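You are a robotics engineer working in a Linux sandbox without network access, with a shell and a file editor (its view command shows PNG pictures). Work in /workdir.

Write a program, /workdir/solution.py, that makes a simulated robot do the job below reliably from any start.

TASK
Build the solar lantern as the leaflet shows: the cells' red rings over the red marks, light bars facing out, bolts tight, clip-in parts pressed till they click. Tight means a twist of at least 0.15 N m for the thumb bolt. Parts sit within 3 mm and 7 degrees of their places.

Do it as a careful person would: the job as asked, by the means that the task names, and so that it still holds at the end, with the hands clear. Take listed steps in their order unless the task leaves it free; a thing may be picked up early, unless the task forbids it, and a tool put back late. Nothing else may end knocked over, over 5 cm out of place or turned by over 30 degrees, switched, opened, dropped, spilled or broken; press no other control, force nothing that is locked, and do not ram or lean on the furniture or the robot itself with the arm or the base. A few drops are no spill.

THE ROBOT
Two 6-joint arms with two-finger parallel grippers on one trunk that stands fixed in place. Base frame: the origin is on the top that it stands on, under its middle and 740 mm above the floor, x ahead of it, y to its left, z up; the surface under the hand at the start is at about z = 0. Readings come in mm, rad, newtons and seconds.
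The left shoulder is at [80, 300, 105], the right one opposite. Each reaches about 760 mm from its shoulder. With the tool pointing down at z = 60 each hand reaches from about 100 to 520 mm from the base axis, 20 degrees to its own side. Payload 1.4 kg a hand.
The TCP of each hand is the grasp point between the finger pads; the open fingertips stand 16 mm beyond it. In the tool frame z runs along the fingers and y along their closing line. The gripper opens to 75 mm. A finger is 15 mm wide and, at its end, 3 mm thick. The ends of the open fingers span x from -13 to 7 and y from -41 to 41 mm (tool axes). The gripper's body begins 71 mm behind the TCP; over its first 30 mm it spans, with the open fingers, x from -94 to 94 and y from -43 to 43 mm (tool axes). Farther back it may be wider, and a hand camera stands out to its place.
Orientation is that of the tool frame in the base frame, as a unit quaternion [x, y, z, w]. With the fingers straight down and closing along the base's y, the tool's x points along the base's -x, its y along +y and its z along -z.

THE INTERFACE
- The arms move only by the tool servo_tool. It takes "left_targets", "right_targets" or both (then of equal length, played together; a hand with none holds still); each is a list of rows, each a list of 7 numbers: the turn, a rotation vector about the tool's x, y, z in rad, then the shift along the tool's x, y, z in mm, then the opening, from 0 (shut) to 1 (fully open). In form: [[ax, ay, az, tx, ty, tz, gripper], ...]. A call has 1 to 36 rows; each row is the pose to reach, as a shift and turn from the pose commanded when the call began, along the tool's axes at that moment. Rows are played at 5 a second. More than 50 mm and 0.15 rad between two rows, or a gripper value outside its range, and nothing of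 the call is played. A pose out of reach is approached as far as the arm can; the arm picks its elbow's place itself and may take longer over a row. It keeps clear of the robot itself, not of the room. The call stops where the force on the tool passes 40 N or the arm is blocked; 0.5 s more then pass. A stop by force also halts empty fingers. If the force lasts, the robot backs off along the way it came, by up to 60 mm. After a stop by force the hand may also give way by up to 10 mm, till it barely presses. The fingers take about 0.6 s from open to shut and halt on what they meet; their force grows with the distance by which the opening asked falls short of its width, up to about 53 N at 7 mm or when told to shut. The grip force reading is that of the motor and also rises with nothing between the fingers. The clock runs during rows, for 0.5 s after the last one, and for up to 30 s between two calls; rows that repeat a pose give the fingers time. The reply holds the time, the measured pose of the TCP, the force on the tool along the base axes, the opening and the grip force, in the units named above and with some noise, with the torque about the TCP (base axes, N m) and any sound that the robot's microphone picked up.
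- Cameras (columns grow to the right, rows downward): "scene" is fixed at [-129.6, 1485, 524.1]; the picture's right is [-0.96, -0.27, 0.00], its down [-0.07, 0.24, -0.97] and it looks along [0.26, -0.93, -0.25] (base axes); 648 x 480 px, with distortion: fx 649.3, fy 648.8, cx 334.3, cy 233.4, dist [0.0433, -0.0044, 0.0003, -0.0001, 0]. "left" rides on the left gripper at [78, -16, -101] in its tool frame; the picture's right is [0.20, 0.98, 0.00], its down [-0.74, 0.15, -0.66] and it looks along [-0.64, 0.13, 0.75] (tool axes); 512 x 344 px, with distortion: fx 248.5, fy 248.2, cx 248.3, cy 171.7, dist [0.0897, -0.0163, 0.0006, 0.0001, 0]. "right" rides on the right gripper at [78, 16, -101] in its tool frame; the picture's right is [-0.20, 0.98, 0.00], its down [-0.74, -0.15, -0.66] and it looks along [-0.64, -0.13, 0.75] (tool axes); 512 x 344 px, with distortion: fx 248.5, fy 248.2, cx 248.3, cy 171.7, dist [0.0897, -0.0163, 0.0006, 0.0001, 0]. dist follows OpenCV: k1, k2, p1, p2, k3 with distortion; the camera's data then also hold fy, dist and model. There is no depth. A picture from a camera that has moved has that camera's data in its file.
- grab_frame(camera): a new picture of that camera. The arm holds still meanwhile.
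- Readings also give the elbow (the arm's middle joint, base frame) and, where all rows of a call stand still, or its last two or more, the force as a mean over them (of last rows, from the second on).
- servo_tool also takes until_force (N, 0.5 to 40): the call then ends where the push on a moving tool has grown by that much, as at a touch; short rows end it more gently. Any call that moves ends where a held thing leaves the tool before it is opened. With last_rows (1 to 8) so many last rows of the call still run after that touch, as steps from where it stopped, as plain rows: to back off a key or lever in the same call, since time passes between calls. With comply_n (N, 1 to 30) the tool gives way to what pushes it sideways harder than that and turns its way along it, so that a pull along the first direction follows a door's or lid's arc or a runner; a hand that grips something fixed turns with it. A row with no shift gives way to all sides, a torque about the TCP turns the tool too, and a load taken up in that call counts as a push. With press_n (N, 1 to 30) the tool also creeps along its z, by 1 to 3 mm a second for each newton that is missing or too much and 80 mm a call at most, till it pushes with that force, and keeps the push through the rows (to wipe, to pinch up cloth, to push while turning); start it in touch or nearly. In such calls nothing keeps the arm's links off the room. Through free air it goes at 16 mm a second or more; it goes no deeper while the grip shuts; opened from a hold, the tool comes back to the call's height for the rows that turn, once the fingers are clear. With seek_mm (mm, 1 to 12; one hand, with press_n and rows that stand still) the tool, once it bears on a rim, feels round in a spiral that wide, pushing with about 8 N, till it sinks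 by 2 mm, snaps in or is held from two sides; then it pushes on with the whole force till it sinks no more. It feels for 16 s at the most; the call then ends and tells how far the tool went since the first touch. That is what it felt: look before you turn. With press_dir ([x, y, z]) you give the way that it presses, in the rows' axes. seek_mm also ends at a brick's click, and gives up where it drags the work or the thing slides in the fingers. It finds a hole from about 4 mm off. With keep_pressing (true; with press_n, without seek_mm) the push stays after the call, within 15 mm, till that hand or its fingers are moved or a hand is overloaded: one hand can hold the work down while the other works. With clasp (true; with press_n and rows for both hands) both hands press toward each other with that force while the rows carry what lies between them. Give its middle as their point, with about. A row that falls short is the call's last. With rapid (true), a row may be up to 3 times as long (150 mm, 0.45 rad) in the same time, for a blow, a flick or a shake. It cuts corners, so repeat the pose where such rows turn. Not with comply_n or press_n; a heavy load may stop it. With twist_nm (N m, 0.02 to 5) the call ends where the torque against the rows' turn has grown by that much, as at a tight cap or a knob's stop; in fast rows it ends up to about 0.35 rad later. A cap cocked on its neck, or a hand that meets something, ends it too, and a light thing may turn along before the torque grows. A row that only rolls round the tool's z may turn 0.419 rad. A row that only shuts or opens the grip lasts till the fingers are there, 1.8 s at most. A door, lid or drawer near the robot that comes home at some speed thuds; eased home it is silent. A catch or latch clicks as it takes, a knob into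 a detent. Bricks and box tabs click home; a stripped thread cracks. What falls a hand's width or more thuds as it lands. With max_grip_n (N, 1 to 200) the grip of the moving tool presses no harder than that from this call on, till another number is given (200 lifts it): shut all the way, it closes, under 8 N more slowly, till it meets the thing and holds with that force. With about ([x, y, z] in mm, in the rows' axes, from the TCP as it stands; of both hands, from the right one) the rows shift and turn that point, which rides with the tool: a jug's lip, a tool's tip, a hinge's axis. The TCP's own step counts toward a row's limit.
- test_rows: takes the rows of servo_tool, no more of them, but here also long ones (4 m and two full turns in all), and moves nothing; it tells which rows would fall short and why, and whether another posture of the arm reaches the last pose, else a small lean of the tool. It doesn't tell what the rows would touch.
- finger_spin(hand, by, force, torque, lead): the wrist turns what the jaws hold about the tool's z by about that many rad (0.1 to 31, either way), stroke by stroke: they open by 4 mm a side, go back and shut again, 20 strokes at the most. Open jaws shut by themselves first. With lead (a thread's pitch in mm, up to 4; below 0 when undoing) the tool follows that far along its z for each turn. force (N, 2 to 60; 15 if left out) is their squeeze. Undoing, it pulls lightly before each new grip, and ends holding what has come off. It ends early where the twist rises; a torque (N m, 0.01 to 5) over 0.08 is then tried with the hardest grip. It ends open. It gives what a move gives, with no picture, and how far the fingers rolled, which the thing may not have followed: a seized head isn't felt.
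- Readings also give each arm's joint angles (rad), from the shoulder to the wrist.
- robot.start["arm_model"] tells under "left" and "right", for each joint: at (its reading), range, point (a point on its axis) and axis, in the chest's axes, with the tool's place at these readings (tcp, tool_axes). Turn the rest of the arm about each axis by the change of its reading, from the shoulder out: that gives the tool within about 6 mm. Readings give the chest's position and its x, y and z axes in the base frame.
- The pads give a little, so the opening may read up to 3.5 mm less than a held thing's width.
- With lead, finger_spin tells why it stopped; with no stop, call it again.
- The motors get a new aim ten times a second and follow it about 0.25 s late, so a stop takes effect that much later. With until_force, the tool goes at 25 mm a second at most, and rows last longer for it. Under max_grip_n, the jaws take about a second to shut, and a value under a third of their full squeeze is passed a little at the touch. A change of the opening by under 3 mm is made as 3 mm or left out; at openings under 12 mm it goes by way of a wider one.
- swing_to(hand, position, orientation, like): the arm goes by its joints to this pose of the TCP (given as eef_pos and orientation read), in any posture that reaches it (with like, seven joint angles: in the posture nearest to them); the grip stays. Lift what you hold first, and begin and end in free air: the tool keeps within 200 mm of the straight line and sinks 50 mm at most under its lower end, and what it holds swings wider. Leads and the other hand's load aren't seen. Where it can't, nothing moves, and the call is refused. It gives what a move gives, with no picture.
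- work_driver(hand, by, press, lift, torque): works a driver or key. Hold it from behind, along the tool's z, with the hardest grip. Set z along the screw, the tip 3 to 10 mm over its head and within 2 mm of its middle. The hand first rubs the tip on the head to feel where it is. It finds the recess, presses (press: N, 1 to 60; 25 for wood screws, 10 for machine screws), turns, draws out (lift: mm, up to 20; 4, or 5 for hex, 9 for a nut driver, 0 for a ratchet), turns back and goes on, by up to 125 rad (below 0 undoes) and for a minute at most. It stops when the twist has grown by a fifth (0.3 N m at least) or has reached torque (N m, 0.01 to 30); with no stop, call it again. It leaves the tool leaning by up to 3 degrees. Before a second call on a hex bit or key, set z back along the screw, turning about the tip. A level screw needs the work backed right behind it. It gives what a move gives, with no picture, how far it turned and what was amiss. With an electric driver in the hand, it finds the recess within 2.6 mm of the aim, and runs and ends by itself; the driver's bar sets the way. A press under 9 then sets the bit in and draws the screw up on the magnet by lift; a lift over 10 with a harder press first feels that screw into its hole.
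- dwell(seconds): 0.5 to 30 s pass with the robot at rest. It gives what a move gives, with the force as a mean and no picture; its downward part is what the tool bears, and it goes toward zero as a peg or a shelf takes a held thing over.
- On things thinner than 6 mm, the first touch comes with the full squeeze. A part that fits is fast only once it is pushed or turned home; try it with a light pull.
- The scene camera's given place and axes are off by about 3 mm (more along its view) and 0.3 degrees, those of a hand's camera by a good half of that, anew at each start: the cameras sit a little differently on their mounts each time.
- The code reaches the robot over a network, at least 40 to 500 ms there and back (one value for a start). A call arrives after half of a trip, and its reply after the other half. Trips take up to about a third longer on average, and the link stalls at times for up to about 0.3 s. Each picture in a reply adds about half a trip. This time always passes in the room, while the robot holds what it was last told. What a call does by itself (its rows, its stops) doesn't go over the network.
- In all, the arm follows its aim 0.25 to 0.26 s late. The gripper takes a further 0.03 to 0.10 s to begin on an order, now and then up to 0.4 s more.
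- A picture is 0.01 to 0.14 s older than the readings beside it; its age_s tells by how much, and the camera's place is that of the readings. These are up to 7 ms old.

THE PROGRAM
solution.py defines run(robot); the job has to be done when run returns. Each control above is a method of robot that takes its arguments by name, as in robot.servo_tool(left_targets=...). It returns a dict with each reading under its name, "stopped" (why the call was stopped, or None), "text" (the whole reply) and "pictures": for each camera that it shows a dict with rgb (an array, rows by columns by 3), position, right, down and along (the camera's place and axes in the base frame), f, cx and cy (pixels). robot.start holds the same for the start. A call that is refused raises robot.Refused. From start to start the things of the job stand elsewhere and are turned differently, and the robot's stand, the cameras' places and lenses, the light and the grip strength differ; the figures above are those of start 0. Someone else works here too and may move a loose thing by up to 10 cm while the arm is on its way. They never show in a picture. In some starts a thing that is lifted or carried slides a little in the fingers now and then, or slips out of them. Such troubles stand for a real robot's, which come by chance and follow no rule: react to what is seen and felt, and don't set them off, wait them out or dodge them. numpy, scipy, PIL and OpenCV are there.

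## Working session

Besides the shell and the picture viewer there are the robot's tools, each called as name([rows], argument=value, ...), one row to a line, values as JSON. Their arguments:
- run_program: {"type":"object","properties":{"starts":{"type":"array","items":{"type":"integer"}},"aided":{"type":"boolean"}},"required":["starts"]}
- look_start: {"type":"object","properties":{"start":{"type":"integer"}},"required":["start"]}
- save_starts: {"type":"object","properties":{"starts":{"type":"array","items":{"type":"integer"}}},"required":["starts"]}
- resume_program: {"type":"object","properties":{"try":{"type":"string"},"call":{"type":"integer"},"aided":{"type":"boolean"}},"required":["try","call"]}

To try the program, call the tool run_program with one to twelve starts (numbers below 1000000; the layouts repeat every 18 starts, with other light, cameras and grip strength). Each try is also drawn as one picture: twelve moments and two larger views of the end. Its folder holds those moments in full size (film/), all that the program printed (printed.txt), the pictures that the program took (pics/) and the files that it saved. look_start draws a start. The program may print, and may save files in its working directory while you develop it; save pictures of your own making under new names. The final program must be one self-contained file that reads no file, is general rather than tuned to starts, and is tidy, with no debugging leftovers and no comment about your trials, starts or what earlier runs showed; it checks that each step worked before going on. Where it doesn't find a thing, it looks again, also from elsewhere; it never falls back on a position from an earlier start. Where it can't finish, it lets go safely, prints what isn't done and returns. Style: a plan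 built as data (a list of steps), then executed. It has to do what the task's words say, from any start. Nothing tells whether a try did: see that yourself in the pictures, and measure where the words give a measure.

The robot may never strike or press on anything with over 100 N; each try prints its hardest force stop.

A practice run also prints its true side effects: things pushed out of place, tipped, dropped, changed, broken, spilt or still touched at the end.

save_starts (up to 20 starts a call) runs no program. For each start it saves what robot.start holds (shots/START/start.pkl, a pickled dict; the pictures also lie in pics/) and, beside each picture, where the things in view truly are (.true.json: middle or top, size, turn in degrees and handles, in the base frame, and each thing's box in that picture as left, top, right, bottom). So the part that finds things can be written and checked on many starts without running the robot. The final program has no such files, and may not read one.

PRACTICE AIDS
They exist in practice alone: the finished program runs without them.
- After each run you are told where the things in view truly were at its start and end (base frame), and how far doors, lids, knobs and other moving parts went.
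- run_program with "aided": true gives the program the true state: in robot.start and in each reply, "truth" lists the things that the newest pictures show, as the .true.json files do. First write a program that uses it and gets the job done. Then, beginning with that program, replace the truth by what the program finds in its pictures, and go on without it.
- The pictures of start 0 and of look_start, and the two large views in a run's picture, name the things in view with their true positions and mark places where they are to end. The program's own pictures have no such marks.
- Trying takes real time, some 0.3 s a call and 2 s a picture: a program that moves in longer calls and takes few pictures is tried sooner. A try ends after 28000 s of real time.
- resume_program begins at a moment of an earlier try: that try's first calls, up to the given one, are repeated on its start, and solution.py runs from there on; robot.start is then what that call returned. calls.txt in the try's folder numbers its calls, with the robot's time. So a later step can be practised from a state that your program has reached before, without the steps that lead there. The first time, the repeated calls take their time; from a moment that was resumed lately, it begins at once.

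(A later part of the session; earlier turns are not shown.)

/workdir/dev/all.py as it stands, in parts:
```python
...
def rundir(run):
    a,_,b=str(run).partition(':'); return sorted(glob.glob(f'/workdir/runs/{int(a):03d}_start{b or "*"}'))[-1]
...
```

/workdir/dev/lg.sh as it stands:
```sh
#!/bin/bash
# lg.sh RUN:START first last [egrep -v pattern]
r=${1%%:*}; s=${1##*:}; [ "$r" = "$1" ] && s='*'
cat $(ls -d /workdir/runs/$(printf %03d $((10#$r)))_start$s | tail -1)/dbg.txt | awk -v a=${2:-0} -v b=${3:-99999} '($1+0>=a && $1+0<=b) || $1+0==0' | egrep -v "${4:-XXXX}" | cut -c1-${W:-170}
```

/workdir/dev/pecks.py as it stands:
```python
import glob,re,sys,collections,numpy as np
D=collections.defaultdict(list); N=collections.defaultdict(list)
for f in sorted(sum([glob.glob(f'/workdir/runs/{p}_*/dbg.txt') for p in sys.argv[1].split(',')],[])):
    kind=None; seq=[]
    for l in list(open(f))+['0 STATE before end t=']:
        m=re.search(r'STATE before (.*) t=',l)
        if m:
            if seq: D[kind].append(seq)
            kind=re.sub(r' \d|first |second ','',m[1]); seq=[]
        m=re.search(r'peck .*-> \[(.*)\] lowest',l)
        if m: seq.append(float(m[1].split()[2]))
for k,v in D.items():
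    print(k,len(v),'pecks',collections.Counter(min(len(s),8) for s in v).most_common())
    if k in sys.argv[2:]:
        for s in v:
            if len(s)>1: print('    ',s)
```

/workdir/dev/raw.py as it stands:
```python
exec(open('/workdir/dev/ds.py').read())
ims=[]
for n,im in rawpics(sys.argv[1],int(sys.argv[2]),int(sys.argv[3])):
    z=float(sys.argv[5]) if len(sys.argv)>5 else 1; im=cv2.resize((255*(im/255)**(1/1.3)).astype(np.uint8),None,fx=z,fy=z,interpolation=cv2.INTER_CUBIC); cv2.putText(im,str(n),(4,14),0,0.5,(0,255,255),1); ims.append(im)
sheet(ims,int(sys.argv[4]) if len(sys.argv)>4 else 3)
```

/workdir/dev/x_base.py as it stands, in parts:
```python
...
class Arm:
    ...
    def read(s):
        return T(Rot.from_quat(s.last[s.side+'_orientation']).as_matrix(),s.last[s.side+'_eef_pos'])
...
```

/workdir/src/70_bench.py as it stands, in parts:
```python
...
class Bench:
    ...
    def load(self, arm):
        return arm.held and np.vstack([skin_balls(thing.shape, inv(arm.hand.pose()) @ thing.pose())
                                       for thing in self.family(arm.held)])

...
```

run_program(starts=[55,56,59,60,61,62,64,66,68,71], aided=true)

```text
start 55: the program ran to its end; ended at 2296 s after 1103 calls; force stops 0; side effects: none; picture: runs/037_start55/film.png
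truly, at the start (base frame, mm): lantern foot middle [282.0, -100.0, 10.0], turned 101.0 degrees; dimmer board middle [260.0, 216.0, 37.0], turned -95.0 degrees; lantern deck middle [423.0, 264.0, 20.0], turned -80.0 degrees; lamp core middle [207.0, -171.0, 19.0], turned 76.0 degrees; light bar middle [367.0, -120.0, 29.0], turned -90.0 degrees; light bar middle [367.0, -162.0, 29.0], turned -90.0 degrees; light bar middle [367.0, -204.0, 29.0], turned -90.0 degrees; light bar middle [367.0, -246.0, 29.0], turned -90.0 degrees; lantern globe middle [155.0, 73.0, 37.0], turned 25.0 degrees; mirror disc middle [359.0, -319.0, 9.0], turned 177.0 degrees; lantern pillar middle [437.0, -100.0, 54.0], turned -80.0 degrees; lantern pillar middle [445.0, -147.0, 54.0], turned -80.0 degrees; lantern roof middle [510.0, 188.0, 8.0], turned -92.0 degrees; lantern cell middle [252.0, 293.0, 16.0], turned -95.0 degrees; lantern cell middle [288.0, 290.0, 16.0], turned 85.0 degrees; dimmer knob middle [277.0, -280.0, 8.0], turned 42.0 degrees
truly, at the end (base frame, mm): lantern foot middle [343.0, -10.0, 10.0], turned 18.0 degrees; lantern deck middle [343.0, -10.0, 35.0], turned 18.0 degrees; lamp core middle [343.0, -9.0, 59.0], turned -162.0 degrees; light bar middle [340.0, 1.0, 70.0], turned -162.0 degrees; light bar middle [333.0, -13.0, 70.0], turned -72.0 degrees; lantern globe middle [343.0, -10.0, 72.0], turned 62.0 degrees; mirror disc middle [343.0, -10.0, 109.0], turned -110.0 degrees; lantern pillar middle [286.0, -28.0, 79.0], turned -89.0 degrees; lantern pillar middle [401.0, 8.0, 79.0], turned -132.0 degrees; lantern roof middle [344.0, -10.0, 125.0], turned 17.0 degrees; dimmer knob middle [380.0, 2.0, 44.0], turned 44.0 degrees; port stopper middle [307.0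, -21.0, 37.0], turned 17.0 degrees; thumb bolt middle [286.0, -28.0, 77.0], turned -81.0 degrees; thumb bolt middle [400.0, 8.0, 77.0], turned -56.0 degrees; wide solar panel middle [344.0, -10.0, 133.0], turned -162.0 degrees; lantern handle middle [344.0, -10.0, 150.0], turned -163.0 degrees
port stopper: the stopper does not lie in the fingers as planned; trying again
The lantern is built.

start 56: the program ran to its end; ended at 2126 s after 1031 calls; force stops 0; side effects: none; picture: runs/037_start56/film.png
truly, at the start (base frame, mm): lantern foot middle [380.0, 12.0, 10.0], turned 96.0 degrees; dimmer board middle [232.0, 219.0, 37.0], turned -92.0 degrees; lantern deck middle [382.0, 273.0, 20.0], turned -90.0 degrees; lamp core middle [239.0, -283.0, 19.0], turned -25.0 degrees; light bar middle [404.0, -160.0, 29.0], turned -90.0 degrees; light bar middle [404.0, -202.0, 29.0], turned -90.0 degrees; light bar middle [404.0, -244.0, 29.0], turned -90.0 degrees; light bar middle [404.0, -286.0, 29.0], turned -90.0 degrees; lantern globe middle [233.0, -179.0, 37.0], turned 76.0 degrees; mirror disc middle [332.0, -315.0, 9.0], turned 169.0 degrees; lantern pillar middle [492.0, -113.0, 54.0], turned -91.0 degrees; lantern pillar middle [491.0, -161.0, 54.0], turned -91.0 degrees; lantern roof middle [501.0, 150.0, 8.0], turned -88.0 degrees; lantern cell middle [221.0, 296.0, 16.0], turned -92.0 degrees; lantern cell middle [257.0, 294.0, 16.0], turned 88.0 degrees; dimmer knob middle [446.0, 21.0, 8.0], turned 119.0 degrees
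truly, at the end (base frame, mm): lantern foot middle [347.0, 57.0, 10.0], turned -61.0 degrees; lantern deck middle [347.0, 57.0, 35.0], turned -61.0 degrees; lamp core middle [347.0, 57.0, 59.0], turned -61.0 degrees; light bar middle [337.0, 52.0, 70.0], turned -60.0 degrees; light bar middle [353.0, 48.0, 70.0], turned 30.0 degrees; light bar middle [356.0, 63.0, 70.0], turned 119.0 degrees; light bar middle [341.0, 67.0, 70.0], turned -150.0 degrees; lantern globe middle [347.0, 57.0, 72.0], turned 81.0 degrees; mirror disc middle [347.0, 57.0, 109.0], turned 40.0 degrees; lantern pillar middle [318.0, 109.0, 79.0], turned -76.0 degrees; lantern pillar middle [376.0, 5.0, 79.0], turned 55.0 degrees; lantern roof middle [347.0, 57.0, 125.0], turned -61.0 degrees; dimmer knob middle [366.0, 24.0, 44.0], turned 132.0 degrees; port stopper middle [328.0, 90.0, 37.0], turned 119.0 degrees; thumb bolt middle [318.0, 109.0, 77.0], turned -86.0 degrees; thumb bolt middle [377.0, 4.0, 77.0], turned -77.0 degrees
mirror disc: the disc does not lie in the fingers as planned; trying again
The lantern is built.

start 59: the program ran to its end; ended at 2193 s after 1101 calls; force stops 0; side effects: none; picture: runs/037_start59/film.png
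truly, at the start (base frame, mm): lantern foot middle [421.0, 96.0, 10.0], turned 151.0 degrees; dimmer board middle [288.0, 326.0, 37.0], turned -85.0 degrees; lantern deck middle [241.0, 94.0, 20.0], turned -135.0 degrees; lamp core middle [398.0, 204.0, 19.0], turned 130.0 degrees; light bar middle [391.0, -43.0, 29.0], turned -102.0 degrees; light bar middle [383.0, -84.0, 29.0], turned -102.0 degrees; light bar middle [374.0, -126.0, 29.0], turned -102.0 degrees; light bar middle [366.0, -167.0, 29.0], turned -102.0 degrees; lantern globe middle [93.0, -104.0, 37.0], turned 87.0 degrees; mirror disc middle [280.0, -109.0, 9.0], turned -155.0 degrees; lantern pillar middle [499.0, -1.0, 54.0], turned -96.0 degrees; lantern pillar middle [494.0, -48.0, 54.0], turned -96.0 degrees; lantern roof middle [488.0, 250.0, 8.0], turned -106.0 degrees; lantern cell middle [267.0, 401.0, 16.0], turned -85.0 degrees; lantern cell middle [303.0, 404.0, 16.0], turned 95.0 degrees; dimmer knob middle [426.0, 418.0, 8.0], turned -160.0 degrees
truly, at the end (base frame, mm): lantern foot middle [240.0, -180.0, 10.0], turned -43.0 degrees; lantern deck middle [239.0, -180.0, 35.0], turned -43.0 degrees; lamp core middle [240.0, -180.0, 59.0], turned 47.0 degrees; light bar middle [233.0, -188.0, 70.0], turned -43.0 degrees; light bar middle [248.0, -187.0, 70.0], turned 48.0 degrees; light bar middle [247.0, -172.0, 70.0], turned 137.0 degrees; light bar middle [232.0, -172.0, 70.0], turned -131.0 degrees; lantern globe middle [239.0, -180.0, 72.0], turned 96.0 degrees; mirror disc middle [239.0, -180.0, 109.0], turned -149.0 degrees; lantern pillar middle [196.0, -139.0, 79.0], turned -132.0 degrees; lantern pillar middle [283.0, -220.0, 79.0], turned 17.0 degrees; lantern roof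 middle [239.0, -180.0, 125.0], turned 137.0 degrees; dimmer knob middle [268.0, -206.0, 44.0], turned 75.0 degrees; port stopper middle [212.0, -154.0, 37.0], turned -43.0 degrees; thumb bolt middle [196.0, -139.0, 77.0], turned -87.0 degrees; thumb bolt middle [283.0, -220.0, 77.0], turned -117.0 degrees
deck: the deck slipped out of the fingers; trying again
port stopper: the stopper is not where it was; trying again
thumb bolt 1: the bolt does not go in; trying again
The lantern is built.

start 60: the program ran to its end; ended at 2399 s after 1101 calls; force stops 0; side effects: none; picture: runs/037_start60/film.png
truly, at the start (base frame, mm): lantern foot middle [319.0, -64.0, 10.0], turned -124.0 degrees; dimmer board middle [265.0, 94.0, 37.0], turned -90.0 degrees; lantern deck middle [427.0, 146.0, 20.0], turned -93.0 degrees; lamp core middle [405.0, -405.0, 19.0], turned 68.0 degrees; light bar middle [398.0, -187.0, 29.0], turned -99.0 degrees; light bar middle [391.0, -228.0, 29.0], turned -99.0 degrees; light bar middle [384.0, -270.0, 29.0], turned -99.0 degrees; light bar middle [377.0, -311.0, 29.0], turned -99.0 degrees; lantern globe middle [204.0, -92.0, 37.0], turned -7.0 degrees; mirror disc middle [237.0, -203.0, 9.0], turned -4.0 degrees; lantern pillar middle [481.0, -191.0, 54.0], turned -95.0 degrees; lantern pillar middle [477.0, -239.0, 54.0], turned -95.0 degrees; lantern roof middle [505.0, 91.0, 8.0], turned -89.0 degrees; lantern cell middle [251.0, 170.0, 16.0], turned -90.0 degrees; lantern cell middle [287.0, 170.0, 16.0], turned 90.0 degrees; dimmer knob middle [316.0, -206.0, 8.0], turned 25.0 degrees
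truly, at the end (base frame, mm): lantern foot middle [343.0, -66.0, 10.0], turned -17.0 degrees; lantern deck middle [343.0, -66.0, 35.0], turned -17.0 degrees; lamp core middle [343.0, -66.0, 59.0], turned 73.0 degrees; light bar middle [339.0, -76.0, 70.0], turned -17.0 degrees; light bar middle [353.0, -70.0, 70.0], turned 73.0 degrees; light bar middle [346.0, -56.0, 70.0], turned 163.0 degrees; light bar middle [332.0, -63.0, 70.0], turned -107.0 degrees; lantern globe middle [343.0, -66.0, 72.0], turned 8.0 degrees; mirror disc middle [343.0, -66.0, 109.0], turned -105.0 degrees; lantern pillar middle [286.0, -49.0, 79.0], turned -62.0 degrees; lantern pillar middle [400.0, -84.0, 79.0], turned -169.0 degrees; lantern roof middle [343.0, -67.0, 125.0], turned -17.0 degrees; dimmer knob middle [379.0, -78.0, 44.0], turned -4.0 degrees; port stopper middle [307.0, -55.0, 37.0], turned 163.0 degrees; thumb bolt middle [286.0, -49.0, 77.0], turned -78.0 degrees; thumb bolt middle [400.0, -84.0, 77.0], turned -43.0 degrees
port stopper: the stopper is not where it was; trying again
thumb bolt 2: the fingers did not get hold of the bolt; trying again
The lantern is built.

start 61: the program ran to its end; ended at 2199 s after 1009 calls; force stops 0; side effects: none; picture: runs/037_start61/film.png
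truly, at the start (base frame, mm): lantern foot middle [270.0, -19.0, 10.0], turned -6.0 degrees; lantern deck middle [413.0, 129.0, 20.0], turned -84.0 degrees; lamp core middle [540.0, -279.0, 19.0], turned -22.0 degrees; light bar middle [290.0, -105.0, 29.0], turned -76.0 degrees; light bar middle [300.0, -146.0, 29.0], turned -76.0 degrees; light bar middle [310.0, -187.0, 29.0], turned -76.0 degrees; light bar middle [320.0, -228.0, 29.0], turned -76.0 degrees; lantern globe middle [415.0, -10.0, 37.0], turned -49.0 degrees; mirror disc middle [135.0, -224.0, 9.0], turned 174.0 degrees; lantern pillar middle [441.0, -111.0, 54.0], turned -92.0 degrees; lantern pillar middle [439.0, -159.0, 54.0], turned -92.0 degrees; lantern roof middle [506.0, 229.0, 8.0], turned -88.0 degrees; lantern cell middle [251.0, 270.0, 16.0], turned -90.0 degrees; lantern cell middle [287.0, 270.0, 16.0], turned 90.0 degrees; dimmer knob middle [377.0, -90.0, 8.0], turned 74.0 degrees; port stopper middle [243.0, 392.0, 6.0], turned 61.0 degrees
truly, at the end (base frame, mm): lantern foot middle [292.0, 59.0, 10.0], turned 17.0 degrees; lantern deck middle [292.0, 59.0, 35.0], turned 17.0 degrees; lamp core middle [292.0, 59.0, 59.0], turned -73.0 degrees; light bar middle [289.0, 69.0, 70.0], turned -163.0 degrees; light bar middle [282.0, 55.0, 70.0], turned -73.0 degrees; lantern globe middle [292.0, 59.0, 72.0], turned -60.0 degrees; mirror disc middle [292.0, 59.0, 109.0], turned -1.0 degrees; lantern pillar middle [235.0, 41.0, 79.0], turned -73.0 degrees; lantern pillar middle [349.0, 76.0, 79.0], turned 63.0 degrees; lantern roof middle [292.0, 59.0, 125.0], turned 17.0 degrees; dimmer knob middle [328.0, 70.0, 44.0], turned 62.0 degrees; port stopper middle [255.0, 48.0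, 37.0], turned 17.0 degrees; thumb bolt middle [235.0, 41.0, 77.0], turned -62.0 degrees; thumb bolt middle [349.0, 76.0, 77.0], turned -119.0 degrees; wide solar panel middle [292.0, 59.0, 133.0], turned 17.0 degrees; lantern handle middle [292.0, 59.0, 150.0], turned -163.0 degrees
The lantern is built.

start 62: the program ran to its end; ended at 2264 s after 1132 calls; force stops 0; side effects: none; picture: runs/037_start62/film.png
truly, at the start (base frame, mm): lantern foot middle [195.0, -160.0, 10.0], turned -173.0 degrees; dimmer board middle [188.0, 114.0, 37.0], turned -76.0 degrees; lantern deck middle [380.0, 201.0, 20.0], turned -112.0 degrees; lamp core middle [244.0, -259.0, 19.0], turned -36.0 degrees; light bar middle [379.0, -108.0, 29.0], turned -95.0 degrees; light bar middle [375.0, -149.0, 29.0], turned -95.0 degrees; light bar middle [371.0, -191.0, 29.0], turned -95.0 degrees; light bar middle [367.0, -233.0, 29.0], turned -95.0 degrees; lantern globe middle [177.0, -33.0, 37.0], turned -167.0 degrees; mirror disc middle [320.0, -315.0, 9.0], turned 2.0 degrees; lantern pillar middle [495.0, -105.0, 54.0], turned -103.0 degrees; lantern pillar middle [484.0, -152.0, 54.0], turned -103.0 degrees; lantern roof middle [506.0, 191.0, 8.0], turned -88.0 degrees; lantern cell middle [157.0, 184.0, 16.0], turned -76.0 degrees; lantern cell middle [191.0, 193.0, 16.0], turned 104.0 degrees; dimmer knob middle [462.0, 7.0, 8.0], turned -22.0 degrees
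truly, at the end (base frame, mm): lantern foot middle [259.0, -116.0, 10.0], turned -41.0 degrees; lantern deck middle [259.0, -116.0, 35.0], turned -41.0 degrees; lamp core middle [259.0, -116.0, 59.0], turned 51.0 degrees; light bar middle [252.0, -124.0, 70.0], turned -40.0 degrees; light bar middle [268.0, -122.0, 70.0], turned 51.0 degrees; light bar middle [266.0, -107.0, 70.0], turned 141.0 degrees; light bar middle [251.0, -109.0, 70.0], turned -130.0 degrees; lantern globe middle [259.0, -116.0, 72.0], turned -114.0 degrees; mirror disc middle [259.0, -116.0, 109.0], turned 13.0 degrees; lantern pillar middle [214.0, -76.0, 79.0], turned -56.0 degrees; lantern roof middle [259.0, -116.0, 125.0], turned -42.0 degrees; thumb bolt middle [214.0, -77.0, 77.0], turned -102.0 degrees; thumb bolt middle [305.0, -156.0, 77.0], turned -114.0 degrees; wide solar panel middle [259.0, -116.0, 133.0], turned -41.0 degrees; lantern handle middle [259.0, -116.0, 150.0], turned -41.0 degrees; green torch shell middle [358.0, -401.0, 11.0], turned -2.0 degrees
dimmer knob: the knob is not where it was; trying again
The lantern is built.

start 64: the program ran to its end; ended at 2366 s after 1055 calls; force stops 0; side effects: none; picture: runs/037_start64/film.png
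truly, at the start (base frame, mm): lantern foot middle [376.0, 58.0, 10.0], turned -86.0 degrees; dimmer board middle [196.0, 151.0, 37.0], turned -78.0 degrees; lantern deck middle [399.0, 229.0, 20.0], turned -75.0 degrees; lamp core middle [492.0, -270.0, 19.0], turned 143.0 degrees; light bar middle [412.0, -148.0, 29.0], turned -94.0 degrees; light bar middle [409.0, -190.0, 29.0], turned -94.0 degrees; light bar middle [406.0, -232.0, 29.0], turned -94.0 degrees; light bar middle [403.0, -274.0, 29.0], turned -94.0 degrees; lantern globe middle [483.0, 66.0, 37.0], turned -102.0 degrees; mirror disc middle [279.0, -81.0, 9.0], turned 126.0 degrees; lantern pillar middle [500.0, -51.0, 54.0], turned -91.0 degrees; lantern pillar middle [500.0, -99.0, 54.0], turned -91.0 degrees; lantern roof middle [510.0, 188.0, 8.0], turned -92.0 degrees; lantern cell middle [167.0, 222.0, 16.0], turned -78.0 degrees; lantern cell middle [203.0, 230.0, 16.0], turned 102.0 degrees; dimmer knob middle [276.0, -153.0, 8.0], turned 15.0 degrees
truly, at the end (base frame, mm): lantern foot middle [317.0, 24.0, 10.0], turned 155.0 degrees; lantern deck middle [318.0, 24.0, 35.0], turned 155.0 degrees; lamp core middle [318.0, 24.0, 59.0], turned -25.0 degrees; light bar middle [322.0, 34.0, 70.0], turned 155.0 degrees; light bar middle [308.0, 29.0, 70.0], turned -115.0 degrees; lantern globe middle [318.0, 24.0, 72.0], turned -99.0 degrees; mirror disc middle [318.0, 24.0, 109.0], turned 170.0 degrees; lantern pillar middle [372.0, -2.0, 79.0], turned -44.0 degrees; lantern pillar middle [263.0, 49.0, 79.0], turned -55.0 degrees; lantern roof middle [317.0, 23.0, 125.0], turned -25.0 degrees; dimmer knob middle [283.0, 40.0, 44.0], turned -153.0 degrees; port stopper middle [352.0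, 7.0, 37.0], turned 154.0 degrees; thumb bolt middle [371.0, -2.0, 77.0], turned -82.0 degrees; thumb bolt middle [263.0, 49.0, 77.0], turned -81.0 degrees; wide solar panel middle [317.0, 23.0, 133.0], turned -25.0 degrees; lantern handle middle [317.0, 23.0, 150.0], turned 155.0 degrees
deck: the deck is not where it was; trying again
handle: the fingers did not get hold of the handle; trying again
handle: the fingers did not get hold of the handle; trying again
handle: the fingers did not get hold of the handle; trying again
The lantern is built.

start 66: the program ran to its end; ended at 1998 s after 898 calls; force stops 0; side effects: none; picture: runs/037_start66/film.png
truly, at the start (base frame, mm): lantern foot middle [146.0, -64.0, 10.0], turned -12.0 degrees; lantern deck middle [389.0, 233.0, 20.0], turned -93.0 degrees; lamp core middle [191.0, -210.0, 19.0], turned -125.0 degrees; light bar middle [341.0, -167.0, 29.0], turned -111.0 degrees; light bar middle [325.0, -206.0, 29.0], turned -111.0 degrees; light bar middle [310.0, -245.0, 29.0], turned -111.0 degrees; light bar middle [295.0, -285.0, 29.0], turned -111.0 degrees; lantern globe middle [223.0, 29.0, 37.0], turned 175.0 degrees; mirror disc middle [326.0, -69.0, 9.0], turned -158.0 degrees; lantern pillar middle [447.0, -134.0, 54.0], turned -88.0 degrees; lantern pillar middle [448.0, -182.0, 54.0], turned -88.0 degrees; lantern roof middle [499.0, 228.0, 8.0], turned -89.0 degrees; lantern cell middle [218.0, 294.0, 16.0], turned -91.0 degrees; lantern cell middle [254.0, 294.0, 16.0], turned 89.0 degrees; dimmer knob middle [311.0, -5.0, 8.0], turned -97.0 degrees; port stopper middle [402.0, 5.0, 6.0], turned -121.0 degrees
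truly, at the end (base frame, mm): lantern foot middle [226.0, -118.0, 10.0], turned -18.0 degrees; lantern deck middle [226.0, -117.0, 35.0], turned -18.0 degrees; lamp core middle [225.0, -118.0, 59.0], turned 72.0 degrees; light bar middle [222.0, -128.0, 70.0], turned -18.0 degrees; light bar middle [236.0, -121.0, 70.0], turned 72.0 degrees; light bar middle [229.0, -107.0, 70.0], turned 162.0 degrees; light bar middle [215.0, -114.0, 70.0], turned -108.0 degrees; lantern globe middle [225.0, -117.0, 72.0], turned 138.0 degrees; mirror disc middle [225.0, -117.0, 109.0], turned -122.0 degrees; lantern pillar middle [168.0, -98.0, 79.0], turned -34.0 degrees; lantern pillar middle [282.0, -136.0, 79.0], turned -171.0 degrees; lantern roof middle [225.0, -117.0, 125.0], turned -18.0 degrees; dimmer knob middle [262.0, -130.0, 44.0], turned 166.0 degrees; port stopper middle [190.0, -105.0, 37.0], turned 161.0 degrees; thumb bolt middle [169.0, -99.0, 77.0], turned -77.0 degrees; thumb bolt middle [283.0, -136.0, 77.0], turned -72.0 degrees
The lantern is built.

start 68: the program ran to its end; ended at 2405 s after 986 calls; force stops 0; side effects: none; picture: runs/037_start68/film.png
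truly, at the start (base frame, mm): lantern foot middle [276.0, -85.0, 10.0], turned -88.0 degrees; dimmer board middle [265.0, 94.0, 37.0], turned -90.0 degrees; lantern deck middle [421.0, 63.0, 20.0], turned 82.0 degrees; lamp core middle [119.0, -144.0, 19.0], turned -88.0 degrees; light bar middle [380.0, -188.0, 29.0], turned -101.0 degrees; light bar middle [372.0, -229.0, 29.0], turned -101.0 degrees; light bar middle [364.0, -271.0, 29.0], turned -101.0 degrees; light bar middle [356.0, -312.0, 29.0], turned -101.0 degrees; lantern globe middle [381.0, -90.0, 37.0], turned -120.0 degrees; mirror disc middle [235.0, -408.0, 9.0], turned 85.0 degrees; lantern pillar middle [458.0, -252.0, 54.0], turned -78.0 degrees; lantern pillar middle [468.0, -299.0, 54.0], turned -78.0 degrees; lantern roof middle [506.0, 65.0, 8.0], turned -92.0 degrees; lantern cell middle [251.0, 170.0, 16.0], turned -90.0 degrees; lantern cell middle [287.0, 170.0, 16.0], turned 90.0 degrees; dimmer knob middle [145.0, 121.0, 8.0], turned 102.0 degrees
truly, at the end (base frame, mm): lantern foot middle [231.0, -116.0, 10.0], turned -39.0 degrees; lantern deck middle [231.0, -116.0, 35.0], turned -39.0 degrees; lamp core middle [231.0, -115.0, 59.0], turned -129.0 degrees; light bar middle [223.0, -124.0, 70.0], turned -39.0 degrees; light bar middle [239.0, -122.0, 70.0], turned 51.0 degrees; light bar middle [237.0, -107.0, 70.0], turned 141.0 degrees; light bar middle [222.0, -109.0, 70.0], turned -129.0 degrees; lantern globe middle [231.0, -116.0, 72.0], turned -122.0 degrees; mirror disc middle [230.0, -116.0, 109.0], turned 87.0 degrees; lantern pillar middle [184.0, -77.0, 79.0], turned -40.0 degrees; lantern pillar middle [277.0, -154.0, 79.0], turned 85.0 degrees; lantern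 roof middle [230.0, -116.0, 125.0], turned -39.0 degrees; dimmer knob middle [260.0, -140.0, 44.0], turned 97.0 degrees; port stopper middle [201.0, -92.0, 37.0], turned 140.0 degrees; thumb bolt middle [184.0, -78.0, 77.0], turned -37.0 degrees; thumb bolt middle [277.0, -154.0, 77.0], turned -63.0 degrees
The lantern is built.

start 71: the program ran to its end; ended at 2321 s after 1036 calls; force stops 0; side effects: none; picture: runs/037_start71/film.png
truly, at the start (base frame, mm): lantern foot middle [201.0, -207.0, 10.0], turned -10.0 degrees; dimmer board middle [265.0, 94.0, 37.0], turned -90.0 degrees; lantern deck middle [454.0, 147.0, 20.0], turned -72.0 degrees; lamp core middle [419.0, -80.0, 19.0], turned -97.0 degrees; light bar middle [332.0, -235.0, 29.0], turned -85.0 degrees; light bar middle [335.0, -277.0, 29.0], turned -85.0 degrees; light bar middle [338.0, -319.0, 29.0], turned -85.0 degrees; light bar middle [342.0, -361.0, 29.0], turned -85.0 degrees; lantern globe middle [320.0, -93.0, 37.0], turned -108.0 degrees; lantern pillar middle [457.0, -200.0, 54.0], turned -91.0 degrees; lantern pillar middle [456.0, -248.0, 54.0], turned -91.0 degrees; lantern roof middle [488.0, -76.0, 8.0], turned -92.0 degrees; lantern cell middle [251.0, 170.0, 16.0], turned -90.0 degrees; lantern cell middle [287.0, 170.0, 16.0], turned 90.0 degrees; thumb bolt middle [455.0, -299.0, 74.0], turned -91.0 degrees; thumb bolt middle [454.0, -351.0, 74.0], turned -91.0 degrees
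truly, at the end (base frame, mm): lantern foot middle [227.0, -175.0, 10.0], turned -18.0 degrees; lantern deck middle [228.0, -175.0, 35.0], turned -18.0 degrees; lamp core middle [227.0, -174.0, 59.0], turned 162.0 degrees; light bar middle [224.0, -184.0, 70.0], turned -18.0 degrees; light bar middle [237.0, -177.0, 70.0], turned 72.0 degrees; light bar middle [231.0, -164.0, 70.0], turned 162.0 degrees; light bar middle [217.0, -171.0, 70.0], turned -108.0 degrees; lantern globe middle [228.0, -175.0, 72.0], turned -78.0 degrees; mirror disc middle [228.0, -174.0, 109.0], turned 75.0 degrees; lantern pillar middle [170.0, -156.0, 79.0], turned -19.0 degrees; lantern pillar middle [284.0, -193.0, 79.0], turned -177.0 degrees; lantern roof middle [227.0, -175.0, 125.0], turned 162.0 degrees; dimmer knob middle [263.0, -186.0, 44.0], turned 121.0 degrees; port stopper middle [191.0, -163.0, 37.0], turned 162.0 degrees; thumb bolt middle [170.0, -156.0, 77.0], turned -68.0 degrees; thumb bolt middle [284.0, -193.0, 77.0], turned -89.0 degrees
lamp core: the core does not lie in the fingers as planned; trying again
roof: the roof slipped out of the fingers; trying again
thumb bolt 1: the bolt does not lie in the fingers as planned; trying again
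thumb bolt 1: the bolt does not lie in the fingers as planned; trying again
The lantern is built.
```

```bash
cd /workdir && cp -r src bak/src_037 && python3 dev/check.py 037; grep -n "SETBACK\|TROUBLE\|CRASH\|REFUSED\|MISSED\|tighten " runs/037_*/dbg.txt | cut -c10-200; python3 dev/pecks.py 037; ls runs/037_start55; cat runs/037_start55/printed.txt | tail -5
```

```text
037_start55 clicks ok {} []
037_start56 clicks ok {} []
037_start59 clicks ok {} []
037_start60 clicks ok {} []
037_start61 clicks ok {} []
037_start62 clicks ok {} []
037_start64 clicks ok {} []
037_start66 clicks ok {} []
037_start68 clicks ok {} []
037_start71 clicks ok {} []
start55/dbg.txt:14:36 MISSED stopper no truth
start55/dbg.txt:132:246 SETBACK the stopper does not lie in the fingers as planned
start55/dbg.txt:438:861 tighten True
start55/dbg.txt:492:1012 tighten True
start56/dbg.txt:249:454 SETBACK the disc does not lie in the fingers as planned
start56/dbg.txt:401:798 tighten False
start56/dbg.txt:406:819 tighten False
start56/dbg.txt:411:834 tighten True
start56/dbg.txt:455:958 tighten True
start59/dbg.txt:79:166 SETBACK the deck slipped out of the fingers
start59/dbg.txt:111:228 MISSED stopper no truth
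start59/dbg.txt:113:228 SETBACK the stopper is not where it was
start59/dbg.txt:356:706 SETBACK the bolt does not go in
start59/dbg.txt:427:901 tighten True
start59/dbg.txt:461:998 tighten True
start60/dbg.txt:128:246 MISSED stopper no truth
start60/dbg.txt:130:246 SETBACK the stopper is not where it was
start60/dbg.txt:366:693 SETBACK the fingers did not get hold of the bolt
start60/dbg.txt:426:858 tighten True
start60/dbg.txt:474:995 tighten True
start61/dbg.txt:393:812 tighten True
start61/dbg.txt:433:923 tighten True
start62/dbg.txt:143:266 SETBACK the knob is not where it was
start62/dbg.txt:415:824 tighten False
start62/dbg.txt:420:844 tighten False
start62/dbg.txt:424:864 tighten False
start62/dbg.txt:433:897 tighten False
start62/dbg.txt:438:918 tighten False
start62/dbg.txt:443:932 tighten True
start62/dbg.txt:479:1036 tighten True
start64/dbg.txt:71:134 MISSED deck true [419.0, 308.0, 20.0] yaw -78.0 tilt 0 (belief [396.4 231.6 19.8] -75) on foot [-2.1 -304.2  20. ]
start64/dbg.txt:73:134 SETBACK the deck is not where it was
start64/dbg.txt:400:801 tighten True
start64/dbg.txt:434:905 tighten False
start64/dbg.txt:445:942 tighten True
start64/dbg.txt:471:989 SETBACK the fingers did not get hold of the handle
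start64/dbg.txt:478:996 SETBACK the fingers did not get hold of the handle
start64/dbg.txt:488:1007 SETBACK the fingers did not get hold of the handle
start66/dbg.txt:378:724 tighten True
start66/dbg.txt:414:826 tighten True
start68/dbg.txt:391:754 tighten True
start68/dbg.txt:429:866 tighten False
start68/dbg.txt:434:883 tighten True
start71/dbg.txt:14:36 MISSED disc true [225.0, -27.0, 9.0] yaw 177.0 tilt 0 (belief [213. -120.3  8.5] -7) on foot [-7.6 181.4  9. ]
start71/dbg.txt:183:342 SETBACK the core does not lie in the fingers as planned
start71/dbg.txt:325:596 SETBACK the roof slipped out of the fingers
start71/dbg.txt:358:654 SETBACK the bolt does not lie in the fingers as planned
start71/dbg.txt:362:660 SETBACK the bolt does not lie in the fingers as planned
start71/dbg.txt:430:848 tighten True
start71/dbg.txt:466:951 tighten True
cell 20 pecks [(1, 16), (2, 3), (3, 1)]
dimmer board 10 pecks [(1, 8), (2, 2)]
deck 10 pecks [(1, 10)]
port stopper 10 pecks [(2, 7), (3, 2), (4, 1)]
dimmer knob 10 pecks [(2, 8), (4, 1), (3, 1)]
lamp core 10 pecks [(1, 10)]
light bar 40 pecks [(1, 36), (2, 2), (4, 1), (3, 1)]
globe 10 pecks [(1, 10)]
mirror disc 10 pecks [(1, 10)]
pillar 20 pecks [(1, 19), (3, 1)]
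roof 10 pecks [(1, 9), (2, 1)]
thumb bolt 21 pecks [(1, 12), (4, 3), (6, 2), (8, 2), (2, 1), (3, 1)]
solar panel 10 pecks [(1, 10)]
handle 10 pecks [(1, 3), (4, 3), (3, 2), (7, 1), (8, 1)]
calls.txt
dbg.txt
film
film.png
log.pkl
ov
pics
printed.txt
solution.py
st
port stopper: the stopper does not lie in the fingers as planned; trying again
The lantern is built.
```

```bash
cd /workdir && W=190 dev/lg.sh 37:64 978 1055; echo ------; W=150 dev/lg.sh 37:62 760 935
```

```text
980 # heard: snap
981 push 22 [-0.6 0.5 -2. ]
982 STATE before handle t=2968 cpu=331 mb=403
982 take handle right c7.0 w10 | lean 18 x0 o28 c1.3 | lean 90 x0 o22 c2.9 no truth
985 see r handle 0.77 [0.8 1.1 0.5 0. -0.1 0. ]
987 # the right forearm leant on something, up to 10 N
988 # the right forearm leant on something, up to 9 N
989 see r handle 0.76
989 SETBACK the fingers did not get hold of the handle
989 STATE before handle t=2990 cpu=336 mb=403
989 take handle right c10.1 w10 | lean 17 x0 o28 c4.3 | lean 90 x0 o22 c2.9 no truth
992 see r handle 0.73
994 # the right forearm leant on something, up to 10 N
995 # the right forearm leant on something, up to 12 N
996 # the right forearm leant on something, up to 11 N
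996 SETBACK the fingers did not get hold of the handle
996 STATE before handle t=3005 cpu=337 mb=403
996 LOCATE handle [198.9 -131.7  6.6] no truth
999 find handle True no truth [-0. 1. 0.]
1001 find handle True no truth [-0. 1. 0.]
1001 take handle right c13.0 w10 | lean 18 x0 o28 c7.3 | lean 90 x0 o22 c2.9 no truth
1003 see r handle 0.80 [-0.1 0.9 0.2 0.1 0.1 -0. ]
1005 # the right forearm leant on something, up to 11 N
1006 # the right forearm leant on something, up to 10 N
1007 see r handle 0.78
1007 SETBACK the fingers did not get hold of the handle
1007 STATE before handle t=3038 cpu=350 mb=403
1007 relay handle True
1007 take handle right c6.8 w11 | lean 1 x0 o29 c1.2 | lean 0 x0 o23 c1.0 no truth
1010 see r handle 0.72 [-0.2 0.6 -1. -1.4 -0.3 0.4]
1017 see r handle 0.79 [0.3 1.3 -0.1 0. -0.3 0.5]
1017 held w 9.9 no truth
1017 lay down right c6.8 w11 | lean 1 x0 o29 c1.2 | lean 0 x0 o23 c1.0 [297.2 -225.1  19.6]
1019 see r handle 0.77
1025 see r handle 0.69 [0.3 0.9 -0. -0.1 0.1 0.1]
1025 take handle right c7.0 w10 | lean 18 x0 o28 c1.2 | lean 90 x0 o22 c2.9 no truth
1027 see r handle 0.79 [-0.3 0.7 1.  0.  0.3 -0.1]
1034 see r handle 0.85 [-1.  0.7 -0.2 0.8 0.3 -0.4]
1034 held w 8.1 no truth
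1038 see r deck 0.74; roof 0.72; handle 0.62
1037 see l foot 0.72 [0.6 -1. -0.4 -0. -0. -0.4]; deck 0.87; roof 0.86; handle 0.79 [0.3 1.3 -0.1 -0.2 -0.2 0.7]
1041 see r deck 0.70; roof 0.71; handle 0.66
1040 see l foot 0.75; deck 0.87; roof 0.84; handle 0.83
1041 insert doubt 0.40
1043 peck [0. 0.] -> [-0.4 -0.6 6.6 -1.  0.6 0. ] lowest 4.80
1046 peck [-0.5 0.3] -> [0.8 -0.3 7.1 -0.8 0.8 0. ] lowest 4.80
1048 peck [-0. -0.9] -> [-0.4 0.2 1.7 -0.2 0.4 0. ] lowest 4.80
1048 release [-0.4 0.2 1.7 -0.2 0.4 0. ]
1049 # heard: snap
1050 push 22 [-1.3 0.7 -2.3]
1053 clicked
1055 STATE end t=3107 cpu=361 mb=403
------
762 see r roof 0.76; bolt 0.71
764 sweep True w 20.7 head 140.7 no truth
767 see r roof 0.78; bolt 0.73
770 sweep True w 20.9 head 140.3 no truth
773 see r roof 0.77; bolt 0.77
775 sweep True w 20.9 head 140.0 no truth
778 see r roof 0.80; bolt 0.79
781 sweep True w 20.7 head 139.7 no truth
784 see r roof 0.78; bolt 0.60
786 sweep True w 20.9 head 139.5 no truth
789 see r roof 0.76; bolt 0.69
792 sweep True w 20.9 head 139.2 no truth
795 see r roof 0.77; bolt 0.70
797 sweep True w 20.9 head 139.0 no truth
800 see r roof 0.77; bolt 0.65
803 sweep True w 20.9 head 139.0 no truth
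806 see r roof 0.76; bolt 0.63
809 # stopped in row 4 (right hand): the torque grew by the amount asked; the commanded pose is now the measured one
809 sweep False w 20.7 head 139.0 no truth
813 see r foot 0.44 [-0.8 -0.8 -0. -0.1 0.  0.5]; deck 0.83; roof 0.84 [-1.1 -0.8 -0.5 0.2 -0.5 0.1]; bolt 0.64 [1.3 0.5 1.9 -0.2 0.1 -0. ]
824 tighten False
827 see r roof 0.76; bolt 0.75
829 # stopped in row 4 (right hand): the torque grew by the amount asked; the commanded pose is now the measured one
829 sweep False w 20.7 head 140.5 no truth
833 see r foot 0.65; deck 0.84; roof 0.86; bolt 0.60
844 tighten False
847 see r roof 0.77; bolt 0.71
850 sweep True w 20.9 head 140.4 no truth
853 see r foot 0.48 [-1. -0.4 -0. -0.  0.  0.6]; deck 0.84; roof 0.85 [-0.4 -0.6 -0.6 0.2 -0.2 0. ]; bolt 0.55
864 tighten False
867 see r roof 0.76; bolt 0.79
870 sweep True w 20.9 head 140.6 no truth
873 see r roof 0.76; bolt 0.71
876 sweep True w 20.7 head 140.5 no truth
879 see r roof 0.76; bolt 0.58
882 # stopped in row 19 (right hand): the torque grew by the amount asked; the commanded pose is now the measured one
882 sweep False w 20.9 head 140.5 no truth
886 see r foot 0.50; deck 0.84; roof 0.88 [-0.4 -0.6 -0.8 0.1 -0.2 0.1]; bolt 0.62
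897 tighten False
900 see r roof 0.77; bolt 0.68
903 # stopped in row 5 (right hand): the torque grew by the amount asked; the commanded pose is now the measured one
903 sweep False w 20.7 head 140.7 no truth
907 see r foot 0.65; deck 0.83 [-0.  1. -0.2 0.1 0.1 1.2]; roof 0.86; bolt 0.57
918 tighten False
921 see r roof 0.77; bolt 0.79
923 # stopped in row 19 (right hand): the torque grew by the amount asked; the commanded pose is now the measured one
923 sweep False w 20.7 head 140.9 no truth
927 see r foot 0.53; deck 0.84; roof 0.88; bolt 0.55
932 tighten True
935 STATE before tightening thumb bolt 2 t=2372 cpu=305 mb=404
935 screw right 21 lean 5
```

```bash
cd /workdir && grep -H "^[0-9]* #" runs/02[6-9]_*/dbg.txt runs/03*/dbg.txt | grep -v "heard\|torque grew" | sed 's/runs.//; s/.dbg.txt//' | cut -c1-170 | head -70; cat > /tmp/t.py <<'EOF'
exec(open('/workdir/dev/all.py').read())
log=pickle.load(open(rundir('37:64')+'/log.pkl','rb'))
for c,name,kw,r in log:
    if 983<=c<=996 and name!='grab_frame':
        print(c,name,r['right_eef_pos'],r['right_joint angles'],r['right_elbow'],r['right_contact_force'],r['left_eef_pos'])
EOF
python3 /tmp/t.py; python3 dev/raw.py 37:64 985 1003 4 0.75; cat src/60_room.py | sed -n 1,110p
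```

```text
027_start22:43 # stopped in row 7 (left hand): the held thing left the tool; the commanded pose is now the measured one
028_start25:792 # stopped in row 8 (right hand): the arm was blocked; the commanded pose is now the measured one
029_start23:833 # stopped in row 8 (left hand): the arm was blocked; the commanded pose is now the measured one
029_start23:838 # left hand out of reach, approached as far as the arm can: row 1 (row 1: the arm can't take that pose from this posture; short by 0.0 mm and 0.087 rad)
029_start34:347 # right hand out of reach, approached as far as the arm can: row 3 (row 3: joint 6 at its end (1 is at the shoulder); short by 15.0 mm and 0.035 rad)
029_start34:981 # stopped in row 8 (left hand): the arm was blocked; the commanded pose is now the measured one
030_start47:140 # stopped in row 12 (left hand): the held thing left the tool; the commanded pose is now the measured one
030_start50:566 # stopped in row 6 (left hand): the held thing left the tool; the commanded pose is now the measured one
030_start50:877 # stopped in row 8 (left hand): the arm was blocked; the commanded pose is now the measured one
032_start47:454 # right hand out of reach, approached as far as the arm can: row 3 (row 3: the arm would meet the robot's body; short by 4.0 mm and 0.052 rad)
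032_start47:465 # right hand out of reach, approached as far as the arm can: row 4 (row 4: the arm would meet the robot's body; short by 4.0 mm and 0.07 rad)
032_start47:474 # right hand out of reach, approached as far as the arm can: row 2 (row 2: the arm would meet the robot's body; short by 4.0 mm and 0.0 rad)
032_start47:476 # right hand out of reach, approached as far as the arm can: row 6 (row 6: the arm would meet the robot's body; short by 4.0 mm and 0.052 rad)
032_start47:485 # right hand out of reach, approached as far as the arm can: row 2 (row 2: the arm would meet the robot's body; short by 4.0 mm and 0.0 rad)
032_start47:487 # right hand out of reach, approached as far as the arm can: row 5 (row 5: the arm would meet the robot's body; short by 4.0 mm and 0.052 rad)
032_start47:497 # right hand out of reach, approached as far as the arm can: row 4 (row 4: the arm would meet the robot's body; short by 4.0 mm and 0.052 rad)
032_start47:506 # right hand out of reach, approached as far as the arm can: row 3 (row 3: the arm would meet the robot's body; short by 4.0 mm and 0.0 rad)
032_start47:508 # right hand out of reach, approached as far as the arm can: row 5 (row 5: the arm would meet the robot's body; short by 4.0 mm and 0.052 rad)
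034_start47:454 # right hand out of reach, approached as far as the arm can: row 3 (row 3: the arm would meet the robot's body; short by 4.0 mm and 0.052 rad)
035_start38:859 # stopped in row 8 (right hand): the arm was blocked; the commanded pose is now the measured one
036_start63:561 # stopped in row 6 (left hand): the held thing left the tool; the commanded pose is now the measured one
037_start59:163 # stopped in row 5 (right hand): the held thing left the tool; the commanded pose is now the measured one
037_start59:1091 # stopped in row 8 (left hand): the arm was blocked; the commanded pose is now the measured one
037_start59:1096 # left hand out of reach, approached as far as the arm can: row 1 (row 1: the arm can't take that pose from this posture; short by 0.0 mm and 0.087 rad)
037_start60:1091 # stopped in row 8 (left hand): the arm was blocked; the commanded pose is now the measured one
037_start64:987 # the right forearm leant on something, up to 10 N
037_start64:988 # the right forearm leant on something, up to 9 N
037_start64:994 # the right forearm leant on something, up to 10 N
037_start64:995 # the right forearm leant on something, up to 12 N
037_start64:996 # the right forearm leant on something, up to 11 N
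037_start64:1005 # the right forearm leant on something, up to 11 N
037_start64:1006 # the right forearm leant on something, up to 10 N
037_start71:123 # right hand out of reach, approached as far as the arm can: row 6 (row 6: the arm would meet the robot's body; short by 5.0 mm and 0.017 rad)
037_start71:126 # right hand out of reach, approached as far as the arm can: row 5 (row 5: the arm would meet the robot's body; short by 11.0 mm and 0.035 rad)
037_start71:595 # stopped in row 5 (right hand): the held thing left the tool; the commanded pose is now the measured one
983 servo_tool [397.1, -134.6, 317.6] [0.241, -0.398, 0.0, 1.953, 0.492, 0.834, -1.803] [-20.0, -320.0, 348.0] [-0.2, 0.4, 0.2] [256.6, 384.7, 198.1]
984 servo_tool [177.1, -108.8, 46.9] [1.115, 0.295, 0.0, 1.894, 1.236, 1.646, -0.201] [103.0, -212.9, 358.0] [-0.4, -1.5, 1.4] [256.4, 384.8, 197.9]
986 servo_tool [176.0, -111.0, 41.9] [1.117, 0.291, 0.0, 1.92, 1.21, 1.646, -0.199] [101.9, -213.9, 358.1] [-0.1, 2.5, 0.3] [256.4, 384.8, 197.8]
987 servo_tool [177.9, -104.9, 30.5] [1.119, 0.279, 0.0, 1.96, 1.126, 1.646, -0.199] [101.2, -216.2, 358.9] [0.3, 0.9, 5.6] [256.3, 384.8, 197.8]
988 servo_tool [176.4, -109.1, 47.3] [1.119, 0.297, 0.0, 1.892, 1.241, 1.648, -0.199] [101.9, -212.1, 356.9] [-0.6, -3.5, -0.1] [256.3, 384.9, 197.7]
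990 swing_to [176.5, -109.2, 47.4] [1.119, 0.297, 0.0, 1.892, 1.241, 1.646, -0.199] [101.9, -213.1, 358.0] [0.5, 0.3, 0.0] [256.2, 384.9, 197.7]
991 servo_tool [173.8, -109.4, 48.3] [1.131, 0.276, 0.0, 1.909, 1.229, 1.651, -0.192] [98.9, -217.0, 359.0] [0.3, 2.3, 0.7] [256.2, 384.9, 197.6]
993 servo_tool [173.1, -111.2, 42.8] [1.129, 0.265, 0.0, 1.939, 1.196, 1.653, -0.185] [98.0, -219.0, 360.0] [0.0, 1.5, -0.3] [256.1, 384.9, 197.6]
994 servo_tool [175.1, -111.6, 29.1] [1.126, 0.264, 0.0, 1.991, 1.121, 1.658, -0.192] [97.9, -220.0, 360.1] [-0.6, 0.7, 3.7] [256.2, 384.8, 197.6]
995 servo_tool [174.9, -111.3, 26.8] [1.127, 0.26, 0.0, 2.0, 1.105, 1.658, -0.187] [97.9, -220.0, 360.1] [-1.3, -2.3, 4.4] [256.1, 384.8, 197.6]
996 servo_tool [174.0, -109.5, 46.1] [1.133, 0.274, 0.0, 1.918, 1.215, 1.66, -0.18] [99.0, -216.8, 359.1] [-0.8, -1.1, -1.1] [256.1, 384.8, 197.6]
# ---------------------------------------------------------------- room to move

FAR = 20.0
TRUNK = np.array([(0, 0, z, 58) for z in range(0, 500, 40)], float)
COLUMN = np.array([(0, 0, z, 52) for z in range(35, 220, 35)], float)  # the part of an arm that cannot make room for the other
FOOTING = np.array([(0, y, 20, 32) for y in range(-90, 91, 20)], float)
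UPPER_BALLS = sum(link < 2 for link, *_ in LINK_BALLS)
LINKS_APART = 38.0  # the robot keeps its links so much farther from each other than its hands


def ball_gaps(some, others):
    """The least gap between two sets of balls."""
    a, b = some[..., :3], others[..., :3]
    squares = (a ** 2).sum(-1)[..., None] + (b ** 2).sum(-1)[..., None, :] - 2 * a @ np.swapaxes(b, -1, -2)
    return (np.sqrt(np.maximum(squares, 0)) - some[..., 3:] - others[..., None, :, 3]).min((-1, -2))


def skin_balls(shape, place):
    return np.c_[apply(place, shape.skin), np.zeros(len(shape.skin))]


class Balls:
    """Some balls as an obstacle, like a shape."""

    def __init__(self, balls):
        self.balls = balls
        self.low, self.high = (balls[:, :3] - balls[:, 3:]).min(0), (balls[:, :3] + balls[:, 3:]).max(0)
        self.middle, self.reach = (self.low + self.high) / 2, norm(self.high - self.low) / 2

    def distance(self, points):
        return np.concatenate([(cdist(some, self.balls[:, :3]) - self.balls[:, 3]).min(1)
                               for some in np.array_split(points, 1 + len(points) // 200)])


class Room:
    """The bench, the clutter and a list of (shape, pose); it tells how far an arm is from them, up to FAR."""

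    def __init__(self, clutter, scene):
        self.clutter, self.scene = clutter, scene
        self.hazards = []

    def gaps(self, balls, floor=True):
        if not balls.size:
            return np.zeros(balls.shape[:-2])
        points, radii = balls[..., :3].reshape(-1, 3), balls[..., 3].ravel()
        gaps = np.minimum(points[:, 2] - radii if floor else FAR + 0 * radii, FAR)
        if self.clutter:
            gaps = np.minimum(gaps, self.clutter.distance(points) - radii)
        low, high = (points - radii[:, None]).min(0) - FAR, (points + radii[:, None]).max(0) + FAR
        for shape, place in self.scene + self.hazards:
            middle = apply(place, shape.middle)
            if (middle + shape.reach < low).any() or (middle - shape.reach > high).any():
                continue
            local = apply(inv(place), points)
            over = np.maximum(np.maximum(shape.low - local, local - shape.high), 0)
            rows = np.flatnonzero(np.einsum('pk,pk->p', over, over) < np.maximum(gaps + radii, 1e-3) ** 2)
            if len(rows):
                gaps[rows] = np.minimum(gaps[rows], shape.distance(local[rows]) - radii[rows])
        return gaps.reshape(balls.shape[:-1]).min(-1)

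    def arm_gaps(self, arm, joints, opening, load=None):
        """For rows of joint readings; the load is a set of balls in the tool's frame."""
        hand = hand_balls(arm.sign, opening)
        if load is not None:
            hand = np.concatenate([hand, np.broadcast_to(load, hand.shape[:-2] + load.shape)], -2)
        links, hand = arm.link_balls(joints), carried(arm.pose_at(joints), hand)
        moving = np.concatenate([links[:, UPPER_BALLS - 2:], hand], 1)
        fixed = np.vstack([TRUNK, carried(arm.stand.local, FOOTING)])
        own = np.minimum(ball_gaps(hand[:, ::-3], links[:, :UPPER_BALLS]), ball_gaps(moving[:, ::-3], fixed))
        column = carried(arm.other.stand.local, COLUMN)
        other = np.minimum(ball_gaps(hand[:, ::-3], column), ball_gaps(links, column) - LINKS_APART)
        return np.minimum(self.gaps(moving), np.minimum(own - 10, other - 32))


def trunk_gaps(arm, tools):
    """Roughly how far a hand and its forearm are from the trunk."""
    balls = carried(tools, [(-44, 0, -166, 42), (-70, 0, -86, 48), (84, 0, -108, 36)])
    stand = arm.base[:2, 3]
    line = balls[..., 0, :2] - stand
    nearest = stand + line * np.clip(-line @ stand / norm(line) ** 2, 0, 1)[..., None]
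    return np.minimum((norm(balls[..., :2]) - balls[..., 3]).min(-1), norm(nearest) - 42) - TRUNK[0, 3] - 10


def arms_apart(arm, joints, opening, load=None):
    """How far an arm would be from the other one, as that stands now."""
    def coarse(each, balls, extra):
        fingers = len(LINK_BALLS) + 2 * len(FINGER_BALLS)
        rows = np.r_[:len(LINK_BALLS), len(LINK_BALLS):fingers:5, fingers:balls.shape[-2]]
        return balls[..., rows, :] if extra is None else np.concatenate([balls[..., rows, :], extra], -2)

    other = arm.other
    own = coarse(arm, arm.balls(joints, opening), None if load is None else carried(arm.pose_at(joints), load[::4]))
    held = skin_balls(other.held.shape, other.held.pose())[::4] if other.held else None
    others, links = coarse(other, other.balls(other.joints, other.width), held), len(LINK_BALLS)
    return np.minimum(ball_gaps(own, others), ball_gaps(own[:, :links], others[:links]) - LINKS_APART)


SWEEP = np.array([450, 500, 380, 300, 240, 130])  # about how far the hand's parts go for a rad of each joint


def posture(arm, swivel, radius, height, lean, roll):
    return arm.joints_for(arm.base @ rot_z(swivel) @ shift(radius, 0, height) @ rot_y(-lean) @ rot_z(roll) @ DOWN)


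def waypoints(arm, start, end):
    """Postures by way of which an arm may get round things: its two ends raised, and high ones between."""
    points = []
    for joints in (start, end):
        tool = arm.pose_at(joints)
        points += [joints - (0, 0.1 * k, 0.04 * k, 0, 0, 0) for k in (1, 2, 4)]
```

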